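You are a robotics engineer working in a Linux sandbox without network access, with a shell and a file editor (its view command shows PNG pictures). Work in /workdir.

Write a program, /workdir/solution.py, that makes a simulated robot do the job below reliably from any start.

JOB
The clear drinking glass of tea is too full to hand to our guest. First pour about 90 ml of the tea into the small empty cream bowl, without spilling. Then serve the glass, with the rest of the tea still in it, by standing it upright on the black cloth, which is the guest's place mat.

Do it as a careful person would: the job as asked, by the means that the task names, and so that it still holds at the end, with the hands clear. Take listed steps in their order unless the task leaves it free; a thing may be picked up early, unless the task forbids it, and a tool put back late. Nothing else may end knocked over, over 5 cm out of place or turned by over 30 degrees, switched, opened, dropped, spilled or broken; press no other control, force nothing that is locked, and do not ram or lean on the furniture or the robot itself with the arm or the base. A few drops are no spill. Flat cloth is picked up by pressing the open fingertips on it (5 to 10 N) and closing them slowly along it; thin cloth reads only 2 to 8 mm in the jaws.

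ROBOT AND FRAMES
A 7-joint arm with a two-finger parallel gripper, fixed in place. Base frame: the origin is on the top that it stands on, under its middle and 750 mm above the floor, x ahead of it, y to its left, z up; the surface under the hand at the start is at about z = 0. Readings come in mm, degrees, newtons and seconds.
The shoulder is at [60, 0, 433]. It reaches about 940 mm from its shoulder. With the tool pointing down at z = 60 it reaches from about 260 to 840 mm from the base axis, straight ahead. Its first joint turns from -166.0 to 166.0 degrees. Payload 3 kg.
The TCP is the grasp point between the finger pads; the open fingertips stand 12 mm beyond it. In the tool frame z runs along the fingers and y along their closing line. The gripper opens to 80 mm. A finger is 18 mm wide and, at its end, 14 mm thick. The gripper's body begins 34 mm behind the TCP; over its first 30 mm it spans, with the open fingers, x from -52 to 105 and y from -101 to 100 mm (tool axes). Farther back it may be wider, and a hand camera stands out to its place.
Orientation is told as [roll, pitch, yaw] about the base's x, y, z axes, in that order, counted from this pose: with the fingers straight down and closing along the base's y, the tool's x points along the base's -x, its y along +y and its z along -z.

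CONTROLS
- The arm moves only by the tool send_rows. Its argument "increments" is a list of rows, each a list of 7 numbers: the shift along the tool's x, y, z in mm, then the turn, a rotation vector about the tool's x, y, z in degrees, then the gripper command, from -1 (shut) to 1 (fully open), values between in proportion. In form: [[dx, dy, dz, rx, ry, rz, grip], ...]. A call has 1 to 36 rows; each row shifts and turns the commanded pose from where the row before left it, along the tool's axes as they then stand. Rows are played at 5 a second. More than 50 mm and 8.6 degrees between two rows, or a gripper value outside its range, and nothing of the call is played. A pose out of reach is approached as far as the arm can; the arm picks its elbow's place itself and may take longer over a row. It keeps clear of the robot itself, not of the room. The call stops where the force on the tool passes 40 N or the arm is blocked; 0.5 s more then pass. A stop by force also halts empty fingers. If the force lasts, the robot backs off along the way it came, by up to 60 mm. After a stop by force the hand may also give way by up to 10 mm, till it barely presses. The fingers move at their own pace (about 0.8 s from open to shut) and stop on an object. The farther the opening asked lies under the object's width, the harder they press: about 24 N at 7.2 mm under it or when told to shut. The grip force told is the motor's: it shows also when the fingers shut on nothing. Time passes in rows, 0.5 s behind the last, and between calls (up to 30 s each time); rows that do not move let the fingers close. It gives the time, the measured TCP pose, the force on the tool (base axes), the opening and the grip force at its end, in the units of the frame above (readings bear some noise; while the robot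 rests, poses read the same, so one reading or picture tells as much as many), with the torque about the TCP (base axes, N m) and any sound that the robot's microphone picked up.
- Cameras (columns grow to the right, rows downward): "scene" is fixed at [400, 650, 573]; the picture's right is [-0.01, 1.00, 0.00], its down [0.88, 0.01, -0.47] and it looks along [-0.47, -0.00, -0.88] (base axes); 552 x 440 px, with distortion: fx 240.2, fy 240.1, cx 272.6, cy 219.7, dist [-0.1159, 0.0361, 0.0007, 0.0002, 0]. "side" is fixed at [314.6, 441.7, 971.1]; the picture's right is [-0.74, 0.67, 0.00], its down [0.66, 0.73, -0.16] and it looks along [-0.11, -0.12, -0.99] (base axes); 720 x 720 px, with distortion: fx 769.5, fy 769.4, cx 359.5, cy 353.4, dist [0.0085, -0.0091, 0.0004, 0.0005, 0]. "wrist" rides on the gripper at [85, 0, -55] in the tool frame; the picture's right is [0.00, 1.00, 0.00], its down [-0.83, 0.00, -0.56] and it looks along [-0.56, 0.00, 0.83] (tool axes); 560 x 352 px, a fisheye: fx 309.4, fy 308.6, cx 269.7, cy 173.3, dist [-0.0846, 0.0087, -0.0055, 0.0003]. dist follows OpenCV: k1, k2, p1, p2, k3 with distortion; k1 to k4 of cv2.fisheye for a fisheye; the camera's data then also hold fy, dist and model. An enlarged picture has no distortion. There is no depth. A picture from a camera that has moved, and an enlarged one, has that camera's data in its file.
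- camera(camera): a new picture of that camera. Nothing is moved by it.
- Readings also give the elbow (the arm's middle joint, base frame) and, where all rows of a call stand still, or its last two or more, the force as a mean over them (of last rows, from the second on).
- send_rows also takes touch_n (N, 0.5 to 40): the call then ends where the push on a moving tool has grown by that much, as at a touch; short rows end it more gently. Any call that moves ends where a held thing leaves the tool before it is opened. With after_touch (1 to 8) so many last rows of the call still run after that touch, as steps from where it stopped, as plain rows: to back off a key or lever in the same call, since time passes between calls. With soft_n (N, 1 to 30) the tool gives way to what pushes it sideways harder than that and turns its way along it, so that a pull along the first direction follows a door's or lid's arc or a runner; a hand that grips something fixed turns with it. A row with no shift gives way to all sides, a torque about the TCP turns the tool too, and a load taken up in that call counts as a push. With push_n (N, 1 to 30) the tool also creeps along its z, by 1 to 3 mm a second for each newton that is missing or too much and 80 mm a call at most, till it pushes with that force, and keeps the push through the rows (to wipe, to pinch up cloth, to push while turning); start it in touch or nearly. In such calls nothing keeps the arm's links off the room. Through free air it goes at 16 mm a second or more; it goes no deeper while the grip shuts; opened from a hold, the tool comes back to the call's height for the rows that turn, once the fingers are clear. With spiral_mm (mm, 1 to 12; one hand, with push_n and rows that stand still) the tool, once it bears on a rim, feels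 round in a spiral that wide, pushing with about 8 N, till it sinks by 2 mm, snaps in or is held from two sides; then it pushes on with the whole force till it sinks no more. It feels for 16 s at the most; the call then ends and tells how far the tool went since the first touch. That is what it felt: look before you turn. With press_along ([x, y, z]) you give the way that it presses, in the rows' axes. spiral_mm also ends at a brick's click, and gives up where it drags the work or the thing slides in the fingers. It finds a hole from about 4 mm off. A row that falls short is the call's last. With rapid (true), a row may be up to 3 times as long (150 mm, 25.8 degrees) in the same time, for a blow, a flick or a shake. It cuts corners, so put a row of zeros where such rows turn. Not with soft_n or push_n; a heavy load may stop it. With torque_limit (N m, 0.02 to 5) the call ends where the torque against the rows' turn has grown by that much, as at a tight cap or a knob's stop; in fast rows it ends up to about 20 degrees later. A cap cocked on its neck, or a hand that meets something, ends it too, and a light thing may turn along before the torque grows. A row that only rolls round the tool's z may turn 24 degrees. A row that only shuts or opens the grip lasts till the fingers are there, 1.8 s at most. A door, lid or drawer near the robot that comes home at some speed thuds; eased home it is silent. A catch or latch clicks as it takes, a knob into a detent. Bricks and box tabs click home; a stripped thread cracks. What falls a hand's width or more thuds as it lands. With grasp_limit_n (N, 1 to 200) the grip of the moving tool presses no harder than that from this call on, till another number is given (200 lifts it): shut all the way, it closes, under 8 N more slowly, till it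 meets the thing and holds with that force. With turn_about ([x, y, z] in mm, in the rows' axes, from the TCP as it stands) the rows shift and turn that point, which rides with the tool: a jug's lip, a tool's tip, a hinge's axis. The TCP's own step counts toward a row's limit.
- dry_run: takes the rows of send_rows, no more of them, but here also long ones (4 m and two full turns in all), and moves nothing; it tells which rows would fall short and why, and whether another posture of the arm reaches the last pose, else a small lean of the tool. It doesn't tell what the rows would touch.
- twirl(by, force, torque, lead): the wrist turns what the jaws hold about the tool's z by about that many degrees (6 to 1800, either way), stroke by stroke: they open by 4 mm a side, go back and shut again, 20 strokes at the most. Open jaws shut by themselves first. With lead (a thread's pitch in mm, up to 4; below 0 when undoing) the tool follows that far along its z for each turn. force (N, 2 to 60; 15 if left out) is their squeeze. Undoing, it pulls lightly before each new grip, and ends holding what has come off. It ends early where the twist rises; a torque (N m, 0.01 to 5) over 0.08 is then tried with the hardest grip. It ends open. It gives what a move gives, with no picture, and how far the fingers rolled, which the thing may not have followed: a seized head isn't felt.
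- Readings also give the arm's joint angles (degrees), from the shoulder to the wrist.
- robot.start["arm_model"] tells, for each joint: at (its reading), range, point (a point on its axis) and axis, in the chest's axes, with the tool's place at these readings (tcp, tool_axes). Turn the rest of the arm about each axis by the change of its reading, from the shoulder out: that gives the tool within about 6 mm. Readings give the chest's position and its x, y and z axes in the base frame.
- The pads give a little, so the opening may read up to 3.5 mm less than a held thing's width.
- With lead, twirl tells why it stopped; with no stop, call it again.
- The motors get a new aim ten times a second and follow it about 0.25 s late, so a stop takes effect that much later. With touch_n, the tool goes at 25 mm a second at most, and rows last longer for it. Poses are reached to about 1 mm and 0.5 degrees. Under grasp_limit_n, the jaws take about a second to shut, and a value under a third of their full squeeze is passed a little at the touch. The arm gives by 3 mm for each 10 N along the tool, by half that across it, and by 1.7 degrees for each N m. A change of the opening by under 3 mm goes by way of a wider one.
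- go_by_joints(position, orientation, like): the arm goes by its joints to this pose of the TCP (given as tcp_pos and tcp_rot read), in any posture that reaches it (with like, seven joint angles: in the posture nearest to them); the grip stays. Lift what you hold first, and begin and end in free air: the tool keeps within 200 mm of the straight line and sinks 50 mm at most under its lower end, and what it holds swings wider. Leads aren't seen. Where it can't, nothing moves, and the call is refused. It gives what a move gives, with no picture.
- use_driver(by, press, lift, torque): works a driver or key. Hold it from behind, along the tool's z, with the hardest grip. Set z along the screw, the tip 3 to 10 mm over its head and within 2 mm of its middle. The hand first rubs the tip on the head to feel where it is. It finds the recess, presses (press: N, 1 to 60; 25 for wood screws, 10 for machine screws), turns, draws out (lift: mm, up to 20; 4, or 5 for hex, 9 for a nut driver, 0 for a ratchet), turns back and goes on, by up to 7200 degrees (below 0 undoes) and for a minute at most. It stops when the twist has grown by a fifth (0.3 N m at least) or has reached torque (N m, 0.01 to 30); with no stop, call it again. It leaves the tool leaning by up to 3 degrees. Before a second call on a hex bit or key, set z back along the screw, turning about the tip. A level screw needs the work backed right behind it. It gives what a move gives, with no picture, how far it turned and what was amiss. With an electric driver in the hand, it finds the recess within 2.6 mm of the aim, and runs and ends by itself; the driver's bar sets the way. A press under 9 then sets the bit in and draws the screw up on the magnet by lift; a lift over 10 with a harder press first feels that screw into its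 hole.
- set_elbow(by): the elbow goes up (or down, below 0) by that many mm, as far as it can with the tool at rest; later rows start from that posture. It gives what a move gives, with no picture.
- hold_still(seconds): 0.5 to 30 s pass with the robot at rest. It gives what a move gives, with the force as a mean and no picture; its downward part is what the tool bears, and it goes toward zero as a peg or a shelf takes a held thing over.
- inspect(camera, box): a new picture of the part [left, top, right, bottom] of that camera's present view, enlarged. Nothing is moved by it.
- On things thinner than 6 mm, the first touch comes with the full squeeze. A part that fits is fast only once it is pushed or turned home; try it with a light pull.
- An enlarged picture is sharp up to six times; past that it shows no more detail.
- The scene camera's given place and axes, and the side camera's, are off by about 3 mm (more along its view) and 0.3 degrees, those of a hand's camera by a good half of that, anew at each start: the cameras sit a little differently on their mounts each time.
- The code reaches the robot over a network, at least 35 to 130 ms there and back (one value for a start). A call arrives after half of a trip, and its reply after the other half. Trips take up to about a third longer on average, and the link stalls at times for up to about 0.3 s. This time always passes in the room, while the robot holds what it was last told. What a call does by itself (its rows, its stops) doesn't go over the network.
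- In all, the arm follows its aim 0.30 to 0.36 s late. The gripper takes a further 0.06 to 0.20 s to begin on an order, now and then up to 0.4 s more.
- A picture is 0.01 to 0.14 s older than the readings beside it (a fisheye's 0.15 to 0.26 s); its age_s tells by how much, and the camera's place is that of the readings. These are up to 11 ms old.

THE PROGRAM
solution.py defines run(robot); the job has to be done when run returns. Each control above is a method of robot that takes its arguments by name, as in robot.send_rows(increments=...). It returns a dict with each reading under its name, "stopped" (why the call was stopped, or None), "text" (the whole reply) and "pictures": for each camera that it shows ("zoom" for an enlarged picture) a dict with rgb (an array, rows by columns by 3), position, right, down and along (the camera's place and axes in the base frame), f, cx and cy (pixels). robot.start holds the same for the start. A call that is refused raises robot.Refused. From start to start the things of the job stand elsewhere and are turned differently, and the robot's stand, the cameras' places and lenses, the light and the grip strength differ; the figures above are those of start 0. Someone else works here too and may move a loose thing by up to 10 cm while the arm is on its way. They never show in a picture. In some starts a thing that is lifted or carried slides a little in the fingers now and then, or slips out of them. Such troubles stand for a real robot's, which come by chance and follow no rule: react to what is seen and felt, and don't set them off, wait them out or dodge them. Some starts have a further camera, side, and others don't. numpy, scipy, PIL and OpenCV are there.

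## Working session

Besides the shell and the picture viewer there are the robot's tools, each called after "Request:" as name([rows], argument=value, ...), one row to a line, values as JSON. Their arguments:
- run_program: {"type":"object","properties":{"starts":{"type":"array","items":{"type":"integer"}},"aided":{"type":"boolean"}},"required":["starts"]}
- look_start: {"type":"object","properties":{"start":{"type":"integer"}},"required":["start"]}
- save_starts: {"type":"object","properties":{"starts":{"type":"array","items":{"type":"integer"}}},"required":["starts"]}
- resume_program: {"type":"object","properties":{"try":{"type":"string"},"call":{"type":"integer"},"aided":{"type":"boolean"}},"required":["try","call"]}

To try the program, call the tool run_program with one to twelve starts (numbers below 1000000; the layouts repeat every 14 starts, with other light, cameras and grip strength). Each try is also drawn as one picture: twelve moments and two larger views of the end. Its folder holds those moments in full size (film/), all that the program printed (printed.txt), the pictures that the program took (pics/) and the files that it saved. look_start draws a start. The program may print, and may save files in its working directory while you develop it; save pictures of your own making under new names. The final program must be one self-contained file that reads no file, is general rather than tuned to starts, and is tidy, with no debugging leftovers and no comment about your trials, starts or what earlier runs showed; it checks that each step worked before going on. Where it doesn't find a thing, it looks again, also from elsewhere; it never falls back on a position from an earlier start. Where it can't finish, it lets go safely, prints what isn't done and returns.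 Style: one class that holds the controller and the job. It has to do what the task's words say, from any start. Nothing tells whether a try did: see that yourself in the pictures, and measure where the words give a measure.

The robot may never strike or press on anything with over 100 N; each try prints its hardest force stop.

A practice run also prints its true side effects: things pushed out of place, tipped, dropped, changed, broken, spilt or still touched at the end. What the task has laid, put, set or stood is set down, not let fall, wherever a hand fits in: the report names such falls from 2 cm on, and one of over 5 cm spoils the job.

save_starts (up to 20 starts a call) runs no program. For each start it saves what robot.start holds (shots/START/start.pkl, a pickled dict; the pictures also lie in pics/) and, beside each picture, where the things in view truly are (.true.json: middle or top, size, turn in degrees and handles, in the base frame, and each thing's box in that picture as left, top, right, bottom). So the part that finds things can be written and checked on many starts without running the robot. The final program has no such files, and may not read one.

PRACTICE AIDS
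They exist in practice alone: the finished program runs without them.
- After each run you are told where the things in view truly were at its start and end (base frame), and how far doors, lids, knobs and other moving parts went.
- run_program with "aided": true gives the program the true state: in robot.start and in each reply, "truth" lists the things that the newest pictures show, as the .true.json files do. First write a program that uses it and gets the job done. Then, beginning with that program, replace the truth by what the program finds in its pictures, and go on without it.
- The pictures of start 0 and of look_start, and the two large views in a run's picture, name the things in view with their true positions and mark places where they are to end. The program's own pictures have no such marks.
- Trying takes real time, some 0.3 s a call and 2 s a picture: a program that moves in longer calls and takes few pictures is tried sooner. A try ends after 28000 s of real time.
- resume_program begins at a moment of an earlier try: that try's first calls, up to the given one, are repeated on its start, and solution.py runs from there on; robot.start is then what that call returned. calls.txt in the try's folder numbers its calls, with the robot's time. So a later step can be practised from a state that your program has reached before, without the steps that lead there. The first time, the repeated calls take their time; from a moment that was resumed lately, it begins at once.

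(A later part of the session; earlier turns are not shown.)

```bash
cd /workdir && ls && ls dev src runs && wc -l src/*.py && cat src/a_head.py src/b_arm.py
```

```text
dev
pics
runs
shots
solution.py
src
start0
dev:
col.py
ctl.py
data.py
holds.pkl
job1.py
lib.py
logrobot.py
logs.py
m.png
m0.png
m1.png
mont.py
p2.py
p3.py
p4.py
p5.py
plate.py
post.py
prof.py
summ.py
t_band.py
t_band2.py
t_coarse.py
t_fing.py
t_fit.py
t_hold.py
t_hold2.py
t_hold3.py
t_mount.py
t_plan.py
t_plan2.py

runs:
002_start13
003_start1
004_start1
005_start6
006_start6
007_start6
008_start6
011_start0
011_start13
011_start2
012_start101
012_start102
012_start103
012_start104
012_start105
012_start106
012_start107
012_start108
012_start109
012_start110
012_start111
012_start99

src:
a_head.py
b_arm.py
c_see.py
d_fit.py
e_plan.py
f_move.py
  159 src/a_head.py
   53 src/b_arm.py
  138 src/c_see.py
  161 src/d_fit.py
  144 src/e_plan.py
   52 src/f_move.py
  707 total
"""Pour about 90 ml of tea from the glass into the bowl, then stand the glass on the black cloth.

The glass is held from the side, with the hand level and its camera on top, and is tipped forward over the bowl.
Units are mm, degrees, newtons and seconds; places are in the base frame unless they are named otherwise.
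"""
import warnings

import cv2
import numpy as np
from scipy import ndimage
from scipy.spatial.transform import Rotation

UP = np.array([0.0, 0.0, 1.0])
TOOL_DOWN = np.diag([-1.0, 1.0, -1.0])


class Unfinished(Exception):
    """A step of the job cannot be done."""


class TeaServer:
    # The things of the job. Rims are given by the middle line of their bead.
    GLASS_RADIUS, GLASS_HEIGHT, GLASS_FOOT_RADIUS = 39.3, 92.0, 35.0
    GLASS_RIM_RADIUS, GLASS_RIM_HEIGHT, GLASS_WALL, GLASS_FLOOR = 38.6, 90.6, 2.8, 10.0
    # Seen from close by, the dark line on the glass's rim seems to lean toward the camera by this angle.
    RIM_SKEW = 2.5
    BOWL_RADIUS, BOWL_HEIGHT, BOWL_FOOT_RADIUS = 45.0, 46.0, 41.0

    # The hold: the TCP's height on the glass, and how far beyond the TCP the glass's axis lies.
    GRASP_HEIGHT, GRASP_DEPTH = 59.0, 6.5
    # Heights of the TCP for looking and for carrying, and how far behind the glass's axis it comes down and goes up.
    HOVER_HEIGHT, CARRY_HEIGHT, STAND_OFF = 260.0, 132.0, 55.0

    # The pour: the lip stays this far short of the bowl's middle, and the glass this far over the bowl's rim.
    LIP_SHORT, LIP_GAP = 14.0, 7.0
    LOOK_TILT = 28.0
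    BARRED = 100.0

    # The ground map.
    CELL, MAP_REACH = 5.0, 1060.0
    UNSEEN, WOOD, CLOTH, THING = 0, 1, 2, 3

    # The edge of a finger's white part as the hand camera sees it, in the tool frame.
    FINGER_OUTLINE = [(9, 39.6, -14.7), (9, 48.0, -6.0), (9, 49.3, -5.3), (9, 49.3, 9.7), (9, 54.6, 9.7),
                      (9, 54.6, -4.8), (9, 56.2, -5.9), (9, 66.7, -21.5), (9, 66.7, -26.0)]
    # The robot's own stand: a plate (lowest and highest corner) and a post (x, y, radius).
    PLATE = np.array([[-195.0, -140.0, 0.0], [158.0, 215.0, 102.0]])
    POST = (-158.0, 162.0, 48.0)

    def __init__(self, robot):
        self.robot = robot
        self.now = robot.start
        self.aim = self.pose()
        self.grip = 1.0
        self.cameras = [name for name in ("side", "scene", "wrist") if name in robot.start["pictures"]]

        model = robot.start["arm_model"]
        chest = np.array(robot.start["chest position"])
        chest_axes = np.array(robot.start["chest axes"])
        self.joint_zero = np.array(model["at"])
        self.joint_range = np.array(model["range"])
        self.joint_points = chest + np.array(model["point"]) @ chest_axes
        self.joint_axes = self.unit(np.array(model["axis"]) @ chest_axes)
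        self.tool_point = chest + np.array(model["tcp"]) @ chest_axes
        self.tool_axes = (np.array(model["tool_axes"]) @ chest_axes).T
        self.shoulder = self.joint_points[0]

        ticks = np.arange(-self.MAP_REACH, self.MAP_REACH + 1, self.CELL)
        self.cells = np.stack(np.meshgrid(ticks, ticks, indexing="ij"), -1) + self.shoulder[:2]
        self.ground = np.full(self.cells.shape[:2], self.UNSEEN)
        self.glass = self.bowl = None
        self.holding = False
        self.hold = self.good_hold()

    # ------------------------------------------------------------------ geometry

    @staticmethod
    def unit(vectors):
        return vectors / np.maximum(np.linalg.norm(vectors, axis=-1, keepdims=True), 1e-9)

    @staticmethod
    def at_height(xy, z):
        xy = np.asarray(xy, float)
        return np.stack(np.broadcast_arrays(xy[..., 0], xy[..., 1], z), -1)

    @staticmethod
    def ahead(heading):
        angle = np.radians(heading)
        return np.stack([np.cos(angle), np.sin(angle), 0 * angle], -1)

    @classmethod
    def facing(cls, heading, dip=0.0):
        """Tool axes with the fingers along the heading, dipped below level, and the camera on top."""
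        heading, dip = np.broadcast_arrays(np.asarray(heading, float), np.radians(dip))
        forward, cos, sin = cls.ahead(heading), np.cos(dip)[..., None], np.sin(dip)[..., None]
        x, z = UP * cos + forward * sin, forward * cos - UP * sin
        return np.stack([x, np.cross(z, x), z], -1)

    def bearing(self, xy):
        """Direction of a place as seen from the shoulder."""
        offset = np.asarray(xy)[..., :2] - self.shoulder[:2]
        return np.degrees(np.arctan2(offset[..., 1], offset[..., 0]))

    @staticmethod
    def stance(position, heading, dip=0.0):
        """A pose without roll as five numbers: the TCP's place, the heading and the dip."""
        position = np.asarray(position, float)
        return np.stack(np.broadcast_arrays(*np.moveaxis(position, -1, 0), heading, dip), -1)

    def between(self, start, end, shares):
        """Stances on the way from start to end, on an arc round the shoulder."""
        start, end = np.broadcast_arrays(start, end)
        shares = np.reshape(shares, (-1,) + (1,) * (end.ndim - 1))

        def blend(first, last):
            return first + (last - first) * shares

        def blend_angle(first, last):
            return blend(first, first + (last - first + 180) % 360 - 180)

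        reach = blend(*(np.linalg.norm(stance[..., :2] - self.shoulder[:2], axis=-1) for stance in (start, end)))
        xy = (self.shoulder + reach[..., None] * self.ahead(blend_angle(self.bearing(start), self.bearing(end))))
        return self.stance(self.at_height(xy, blend(start[..., 2], end[..., 2])),
                           blend_angle(start[..., 3], end[..., 3]), blend(start[..., 4], end[..., 4]))

    def aimed(self):
        """The stance that the arm was last told to take."""
        position, axes = self.aim
        forward = np.cross(UP, axes[:, 1])
        dip = np.arctan2(axes[:, 0] @ forward, axes[:, 0] @ UP)
        return self.stance(position, np.degrees(np.arctan2(forward[1], forward[0])), np.degrees(dip))

    def pose(self):
        turn = Rotation.from_euler("xyz", self.now["tcp_rot"], degrees=True).as_matrix()
        return np.array(self.now["tcp_pos"], float), turn @ TOOL_DOWN

    def joints(self):
        return np.array(self.now["joint angles"], float)

    def bore(self, height):
        """The glass's inner radius at this height over its foot."""
        flare = (self.GLASS_RADIUS - self.GLASS_FOOT_RADIUS) / self.GLASS_HEIGHT
        return self.GLASS_FOOT_RADIUS - self.GLASS_WALL + flare * height

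    def millilitres(self, level):
        """How much tea the upright glass holds at this level."""
        low, high = self.bore(self.GLASS_FLOOR), self.bore(level)
        return np.pi * (level - self.GLASS_FLOOR) * (low ** 2 + low * high + high ** 2) / 3000

    def good_hold(self):
        """A hold is the middle of the glass's rim in the tool frame and the glass's forward lean in the fingers."""
        return np.array([self.GLASS_RIM_HEIGHT - self.GRASP_HEIGHT, 0.0, self.GRASP_DEPTH, 0.0])

    def held_rim(self, holds):
        """The middle of the rim and the glass's axis in the base frame, for a stack of holds."""
        position, axes = self.pose()
        lean = np.radians(holds[..., 3:])
        return position + holds[..., :3] @ axes.T, np.cos(lean) * axes[:, 0] + np.sin(lean) * axes[:, 2]

    # ------------------------------------------------------------------ the arm's model

    def forward(self, joints):
        """TCP, tool axes, joint points and joint axes for a stack of joint angles."""
        turn = np.broadcast_to(np.eye(3), joints.shape[:-1] + (3, 3))
        shift = np.zeros(joints.shape[:-1] + (3,))
        points, axes = [], []
        for index, (point, axis) in enumerate(zip(self.joint_points, self.joint_axes)):
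            points.append(turn @ point + shift)
            axes.append(turn @ axis)
            angle = np.radians(joints[..., index] - self.joint_zero[index])[..., None, None]
            cross = np.cross(np.eye(3), axis)
            turn = turn @ (np.eye(3) + np.sin(angle) * cross + (1 - np.cos(angle)) * (cross @ cross))
            shift = points[-1] - turn @ point
        return turn @ self.tool_point + shift, turn @ self.tool_axes, np.stack(points, -2), np.stack(axes, -2)

    def solve(self, joints, position, axes, rounds):
        """Least joint motion from a stack of postures to a stack of poses, and by how much each pose is missed."""
        lever = 200.0
        low, high = self.joint_range.T
        for remaining in range(rounds, -1, -1):
            tcp, tool, points, joint_axes = self.forward(joints)
            twist = Rotation.from_matrix(axes @ tool.swapaxes(-1, -2)).as_rotvec()
            error = np.concatenate([position - tcp, twist * lever], -1)
            miss = np.linalg.norm(error, axis=-1)
            if remaining == 0 or miss.max() < 0.2:
                break
            jacobian = np.concatenate([np.cross(joint_axes, tcp[:, None] - points), joint_axes * lever], -1)
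            damping = (20 + 5 * miss)[:, None, None] * np.eye(6)
            for _ in range(2):
                gram = jacobian.swapaxes(1, 2) @ jacobian + damping
                step = np.degrees(jacobian @ np.linalg.solve(gram, error[..., None]))[..., 0]
                stuck = ((joints <= low) & (step < 0)) | ((joints >= high) & (step > 0))
                jacobian = jacobian * ~stuck[..., None]
            step *= np.minimum(1, 25 / np.maximum(np.abs(step).max(-1, keepdims=True), 1e-9))
            joints = np.clip(joints + step, low, high)
        return joints, miss

    def balls(self, joints):
        """Centres and radii of balls that cover the forearm, the wrist and the hand."""
        tcp, tool, points, axes = self.forward(joints)
        elbow, wrist = points[..., 3, :], points[..., 4, :]
        forearm, wrist_axis = axes[..., 4, :], axes[..., 5, :]
        balls = [(elbow + axes[..., 3, :] * side, 62) for side in (-50, 50)]
        balls += [(wrist - forearm * back, 58) for back in (330, 270, 210)]
        balls += [(wrist - forearm * back + wrist_axis * side, 48) for back in (140, 70) for side in (-60, 60)]
        balls += [(wrist + wrist_axis * side, 54) for side in (-70, 0, 70)]
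        hand = [(0, 0, z, 48) for z in (-230, -195, -160, -130)] + [(44, 0, -207, 50), (0, -65, -125, 30)]
        hand += [(0, y, z, 30) for y in (-75, -38, 0, 38, 75) for z in (-60, -85)] + [(0, 85, -110, 24)]
        hand += [(-32, 0, -55, 20), (85, 0, -60, 25)] + [(0, y, z, 15) for y in (-52, 52) for z in (-25, 0)]
        balls += [(tcp + tool @ np.array(ball[:3], float), ball[3]) for ball in hand]
        return np.stack([centre for centre, _ in balls], -2), np.array([radius for _, radius in balls], float)
```

```bash
cd /workdir && cat src/c_see.py src/d_fit.py
```

```text
    # ------------------------------------------------------------------ pictures

    @staticmethod
    def project(picture, points):
        """Pixel places of points; points out of the camera's field are put far outside the picture."""
        offset = np.asarray(points, float) - picture["position"]
        x, y, z = (offset @ picture[axis] for axis in ("right", "down", "along"))
        k = picture.get("dist")
        spread = np.hypot(x, y) + 1e-9
        angle = np.arctan2(spread, z)
        if picture.get("model") == "fisheye":
            scale = angle * (1 + sum(k[i] * angle ** (2 * i + 2) for i in range(4))) / spread
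            u, v = x * scale, y * scale
        else:
            u, v = x / np.maximum(z, 1e-3), y / np.maximum(z, 1e-3)
            if k is not None:
                r2 = np.minimum(u * u + v * v, 9.0)
                scale = 1 + k[0] * r2 + k[1] * r2 ** 2 + k[4] * r2 ** 3
                u, v = (u * scale + 2 * k[2] * u * v + k[3] * (r2 + 2 * u * u),
                        v * scale + 2 * k[3] * u * v + k[2] * (r2 + 2 * v * v))
        pixels = np.stack([picture["f"] * u + picture["cx"], picture.get("fy", picture["f"]) * v + picture["cy"]], -1)
        return np.where((angle < 1.0)[..., None], pixels, -1e4)

    @staticmethod
    def inside(picture, pixels, margin=1.0):
        last = np.array(picture["rgb"].shape[1::-1]) - 1
        return ((pixels >= margin) & (pixels <= last - margin)).all(-1)

    @staticmethod
    def sample(image, pixels):
        pixels = pixels.astype(np.float32)
        return cv2.remap(image, pixels[..., 0], pixels[..., 1], cv2.INTER_LINEAR, borderMode=cv2.BORDER_REPLICATE)

    @staticmethod
    def tones(picture, blur):
        """Per pixel, in logarithms: brightness, red over green and green over blue."""
        log = np.log(cv2.GaussianBlur(picture["rgb"].astype(np.float32), (0, 0), blur) + 4)
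        return np.dstack([log.mean(-1), log[..., 0] - log[..., 1], log[..., 1] - log[..., 2]])

    def in_sight(self, picture, points):
        """Which points the picture shows, unhidden by the arm and by the glass in its hand."""
        seen = self.inside(picture, self.project(picture, points))
        rays = self.unit(points[seen] - picture["position"])
        clear = np.ones(len(rays), bool)
        centres, radii = self.balls(self.joints())
        if picture.get("riding"):
            position, axes = self.pose()
            pads = [(0, y, z) for y in (-48, 48) for z in (5, -10)] + [(0, y, -26) for y in (-62, 62)]
            centres, radii = position + np.array(pads) @ axes.T, np.full(len(pads), 13.0)
            clear &= rays @ axes[:, 2] > -0.38 * (rays @ axes[:, 0])
        for centre, radius in zip(centres - picture["position"], radii):
            distance = np.linalg.norm(centre)
            if distance > radius + 10:
                clear &= rays @ centre < np.sqrt(distance ** 2 - radius ** 2)
        if self.holding:
            rim, axis = self.held_rim(self.hold)
            for drop in np.linspace(0, self.GLASS_HEIGHT, 5):
                centre = rim - drop * axis - picture["position"]
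                crossing = rays * ((centre @ axis) / np.minimum(rays @ axis, -1e-3))[:, None]
                clear &= np.linalg.norm(crossing - centre, axis=-1) > self.GLASS_RADIUS + 2
        seen[seen] = clear
        return seen

    def from_above(self, picture, heights):
        """The picture laid onto the map at each height: tones relative to the desk's wood, and where they are valid."""
        tones = self.tones(picture, 0.8)
        reach = np.linalg.norm(self.cells - self.shoulder[:2], axis=-1)
        layers, wood = [], None
        for height in heights:
            points = self.at_height(self.cells, height)
            layer = self.sample(tones, self.project(picture, points))
            seen = self.in_sight(picture, points) & (reach < self.MAP_REACH)
            if wood is None:
                brown = layer[seen & (layer[..., 1] > 0.1) & (layer[..., 2] > 0.15) & (layer[..., 0] > 3.3)]
                if len(brown) < 500:
                    return None
                warmth = brown[:, 1] + brown[:, 2]
                wood = np.median(brown[warmth >= np.median(warmth)], axis=0)
            layers.append((layer - wood, seen))
        return layers

    def disc(self, radius):
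        ticks = np.arange(-int(radius / self.CELL), int(radius / self.CELL) + 1) * self.CELL
        return (np.hypot(*np.meshgrid(ticks, ticks)) <= radius).astype(np.uint8)

    def blobs(self, likeness, seen, radius, gap):
        """Round patches of the map that are like a thing while their surroundings are not: (score, place) pairs."""
        def total(values, size):
            return cv2.filter2D((values * seen).astype(np.float32), -1, self.disc(size).astype(np.float32))

        outer, inner = radius + gap + 20, radius + gap
        middle = total(likeness, radius) / np.maximum(total(1.0, radius), 0.75 * self.disc(radius).sum())
        around = (total(likeness, outer) - total(likeness, inner)) / (total(1.0, outer) - total(1.0, inner) + 1)
        score = cv2.GaussianBlur(middle - 1.5 * around, (0, 0), 1.0)
        peaks = (score == ndimage.maximum_filter(score, 15)) & (score > 0.2)
        return list(zip(score[peaks], self.cells[peaks]))

    def survey(self, pictures):
        """Update the ground map from fresh pictures, and list the places that look like the glass and the bowl."""
        wood, cloth, covered = (np.zeros(self.ground.shape, bool) for _ in range(3))
        hints = {"glass": [], "bowl": []}
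        for name, picture in pictures.items():
            layers = self.from_above(picture, (0, 35, 50))
            if layers is None:
                continue
            (light, red, green), seen = np.moveaxis(layers[0][0], -1, 0), layers[0][1]
            wood |= seen & (np.abs(red) < 0.15) & (np.abs(green) < 0.2) & (light > -0.9) & (light < 0.6)
            cloth |= seen & (red < -0.17) & (green < -0.27) & (light < -0.1)
            covered |= seen

            (light, red, green), seen = np.moveaxis(layers[1][0], -1, 0), layers[1][1]
            cream = (light > 0.05) & (red < -0.14) & (red > -0.36) & (green < -0.07) & (green > -0.33)
            hints["bowl"] += [(score, place, name) for score, place in self.blobs(cream, seen, 40, 25)]

            (light, red, green), seen = np.moveaxis(layers[2][0], -1, 0), layers[2][1]
            tea = np.clip((-light - 0.2) / 0.5, 0, 1) * np.clip((red + 0.2) / 0.15, 0, 1)
            tea *= np.clip(0.5 + 2.5 * (red - green), 0, 1)
            hints["glass"] += [(score, place, name) for score, place in self.blobs(tea, seen, 28, 32)]

        self.ground[covered & ((self.ground == self.UNSEEN) | (len(pictures) > 1))] = self.THING
        self.ground[cloth] = self.CLOTH
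        self.ground[wood] = self.WOOD
        return {thing: sorted(found, key=lambda hint: -hint[0]) for thing, found in hints.items()}

    def cloth(self):
        """The map's cells that belong to the place mat: the largest broad black patch beside the robot's stand."""
        low, high = self.PLATE[0, :2] - 15, self.PLATE[1, :2] + 15
        stand = ((self.cells > low) & (self.cells < high)).all(-1)
        black = ((self.ground == self.CLOTH) & ~stand).astype(np.uint8)
        black = cv2.morphologyEx(black, cv2.MORPH_CLOSE, self.disc(7.5))
        labels, count = ndimage.label(cv2.morphologyEx(black, cv2.MORPH_OPEN, self.disc(60)))
        if count == 0:
            return None
        core = labels == 1 + np.argmax(np.bincount(labels.ravel())[1:])
        if core.sum() * self.CELL ** 2 < 30000:
            return None
        return (cv2.dilate(core.astype(np.uint8), self.disc(50)) & black).astype(bool)

    # ------------------------------------------------------------------ measuring

    def circles(self, centres, axes, radii, count=64):
        """Points round a stack of circles, anticlockwise as seen from the tips of their axes."""
        first = self.unit(np.cross(axes, [1.0, 0.0, 0.0]))
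        second = np.cross(axes, first)
        angles = np.linspace(0, 2 * np.pi, count, endpoint=False)[:, None]
        spokes = np.cos(angles) * first[..., None, :] + np.sin(angles) * second[..., None, :]
        return centres[..., None, :] + spokes * np.asarray(radii)[..., None, None]

    def along_outline(self, picture, image, outlines, shifts):
        """The image's values along a stack of outlines, at each of the given shifts outward (in pixels)."""
        pixels = self.project(picture, outlines)
        tangent = self.unit(np.roll(pixels, -1, -2) - np.roll(pixels, 1, -2))
        outward = np.stack([-tangent[..., 1], tangent[..., 0]], -1)
        return [self.sample(image, pixels + shift * outward) for shift in shifts]

    @staticmethod
    def grid(spans, steps):
        ticks = [np.arange(-round(span / step), round(span / step) + 1) * step for span, step in zip(spans, steps)]
        return np.stack(np.meshgrid(*ticks, indexing="ij"), -1).reshape(-1, len(ticks))

    def search(self, score, start, spans, steps):
        """Where round the start score(stack, slack) is highest, and that score. Slack is the search's coarseness."""
        steps = np.array(steps, float)
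        stack = start + self.grid(spans, steps)
        scores = np.concatenate([score(part, 1.0) for part in np.array_split(stack, len(stack) // 4000 + 1)])
        results = []
        for _ in range(3):
            best = stack[scores.argmax()]
            scores[(np.abs(stack - best) < 2.5 * steps).all(-1)] = -np.inf
            for share in (0.5, 0.25, 0.25, 0.1, 0.04):
                near = best + self.grid(2 * steps * share, steps * share)
                values = score(near, share if share > 0.3 else 0.0)
                best = near[values.argmax()]
            results.append((best, values.max()))
        return max(results, key=lambda result: result[1])

    def rim_score(self, picture, distance, step):
        """A score for stacks of outlines: how much of each runs along a thin dark line like the glass's rim."""
        scale = picture["f"] / distance
        light = self.tones(picture, max(0.6, 0.25 * scale))[..., 0]
        kernel = cv2.getStructuringElement(cv2.MORPH_ELLIPSE, (2 * int(2 * scale + 1) + 1,) * 2)
        line = np.tanh(cv2.morphologyEx(light, cv2.MORPH_BLACKHAT, kernel) / 0.3)
        images = {slack: cv2.GaussianBlur(line, (0, 0), max(0.6, scale * (0.3 + 0.5 * step * slack)))
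                  for slack in (0.0, 0.5, 1.0)}

        def score(outlines, slack):
            gap = scale * (2.5 + step * slack)
            inner, on, outer = self.along_outline(picture, images[slack], outlines, (-gap, 0, gap))
            shown = self.inside(picture, self.project(picture, outlines), 2.5 * scale)
            return np.where(shown, on - 0.35 * (inner + outer), 0.35 - 0.15 * slack).mean(-1)

        return score

    def edge_score(self, picture, likeness, distance, step):
        """A score for stacks of outlines: for how much of each the likeness ends just there."""
        scale = picture["f"] / distance
        images = {slack: cv2.GaussianBlur(likeness.astype(np.float32), (0, 0), max(0.6, scale * (0.4 + 0.5 * step * slack)))
                  for slack in (0.0, 0.5, 1.0)}

        def score(outlines, slack):
            gap = scale * (1.0 + 0.5 * step * slack)
            inner, outer = self.along_outline(picture, images[slack], outlines, (-gap, gap))
            return inner - outer

        return score

    def rims(self, picture, middles, axes):
        """The dark line of the glass's rim as this picture would show it, for a stack of poses of the glass."""
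        toward = picture["position"] - middles
        skew = np.radians(self.RIM_SKEW) * self.unit(toward - axes * (toward * axes).sum(-1, keepdims=True))
        return self.circles(middles, self.unit(axes + skew), self.GLASS_RIM_RADIUS)

    def fit_glass(self, picture, near, span):
        """The place of a standing glass within the span round a place, and how well its rim is seen there."""
        step = max(1.5, span / 20)
        middle = self.at_height(near, self.GLASS_RIM_HEIGHT)
        rim = self.rim_score(picture, np.linalg.norm(middle - picture["position"]), step)

        def score(middles, slack):
            return rim(self.rims(picture, middles, UP), slack) - 0.002 * (middles[:, 2] - middle[2]) ** 2

        return self.search(score, middle, (span, span, 2), (step, step, 2))

    def fit_hold(self, picture):
        """How the glass sits in the fingers, and how well its rim is seen there.

        The rim's dark line finds it; the bead's outer edge, and its inner edge in front of the tea, then fix it.
        """
        light, red, _ = np.moveaxis(self.tones(picture, 0.5), -1, 0)
        line = self.rim_score(picture, 90.0, 2.0)
        outer_edge = self.edge_score(picture, -light, 150.0, 0.5)
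        inner_edge = self.edge_score(picture, red - 0.3 * light, 100.0, 0.5)
        onward = self.circles(np.zeros(3), self.pose()[1][:, 0], 1.0) @ self.pose()[1][:, 2]

        def rough(holds, slack):
            return line(self.rims(picture, *self.held_rim(holds)), slack)

        def fine(holds, slack):
            ring = self.circles(*self.held_rim(holds), self.GLASS_RIM_RADIUS)
            tangent = np.roll(ring, -1, -2) - np.roll(ring, 1, -2)
            bead = self.GLASS_WALL / 2 * self.unit(np.cross(tangent, picture["position"] - ring))
            outer = np.tanh(outer_edge(ring + bead, slack) / 0.4)[:, onward > -0.6]
            inner = np.tanh(inner_edge(ring - bead, slack) / 0.4)[:, onward < -0.75]
            return 0.7 * outer.mean(-1) + 0.3 * inner.mean(-1)

        hold, _ = self.search(rough, self.good_hold() + [-12, 0, 2, 0], (26, 0, 14, 21), (2, 1, 2, 3))
        return self.search(fine, hold, (3, 0.5, 3, 6), (0.5, 0.5, 0.5, 1))

    def fit_level(self, picture):
        """The tea's level in the held, upright glass, and how well its far edge is seen there."""
        light, red, _ = np.moveaxis(self.tones(picture, 0.6), -1, 0)
        edge = self.edge_score(picture, red - 0.5 * light, 120.0, 0.5)
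        rim, axis = self.held_rim(self.hold)
        far = self.circles(np.zeros(3), UP, 1.0) @ self.pose()[1][:, 2] > 0.2

        def score(levels, slack):
            middles = rim + (levels - self.GLASS_RIM_HEIGHT) * axis
            return np.tanh(edge(self.circles(middles, UP, self.bore(levels[:, 0])), slack) / 0.5)[:, far].mean(-1)

        level, quality = self.search(score, np.array([50.0]), (32,), (0.5,))
        return level[0], quality

    def bowl_outline(self, picture, place):
        """The outline of a bowl at this place as the picture would show it: its far rim and its near foot."""
        rim = self.circles(self.at_height(place, self.BOWL_HEIGHT), UP, self.BOWL_RADIUS)
        foot = self.circles(self.at_height(place, 2.0), UP, self.BOWL_FOOT_RADIUS)
        wall = np.cross(np.roll(rim, -1, 0) - np.roll(rim, 1, 0), rim - foot)
        return np.where((wall * (picture["position"] - rim)).sum(-1, keepdims=True) > 0, foot, rim)

    def fit_bowl(self, picture, near, span):
        """The bowl's place within the span round a place, and how well its outline is seen there."""
        step = max(1.5, span / 20)
        light, red, _ = np.moveaxis(self.tones(picture, 0.6), -1, 0)
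        distance = np.linalg.norm(self.at_height(near, self.BOWL_HEIGHT) - picture["position"])
        edge = self.edge_score(picture, light - 1.5 * red, distance, step)
        outline = self.bowl_outline(picture, near) - self.at_height(near, 0.0)

        def score(places, slack):
            outlines = self.at_height(places, 0.0)[:, None] + outline
            seen = self.in_sight(picture, outlines)
            return (np.tanh(edge(outlines, slack) / 0.35) * seen).sum(-1) / np.maximum(seen.sum(-1), 0.3 * len(outline))

        return self.search(score, near[:2], (span, span), (step, step))

    def fit_mount(self, picture):
        """The hand camera's true place in the tool frame, from the open fingers' outline, and how well that is seen."""
        corners = np.array(self.FINGER_OUTLINE)
        lengths = np.append(0, np.linalg.norm(np.diff(corners, axis=0), axis=-1).cumsum())
        finger = np.stack([np.interp(np.arange(0, lengths[-1], 1.0), lengths, column) for column in corners.T], -1)
        position, axes = self.pose()
        outline = position + np.vstack([finger[::-1], finger * [1, -1, 1]]) @ axes.T
        edge = self.edge_score(picture, self.tones(picture, 0.5)[..., 0], 130.0, 1.0)

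        def score(shifts, slack):
            return np.tanh(edge(outline - (shifts @ axes.T)[:, None], slack) / 0.5).mean(-1)

        shift, quality = self.search(score, np.zeros(3), (7, 7, 7), (1, 1, 1))
        return (picture["position"] - position) @ axes + shift, quality
```

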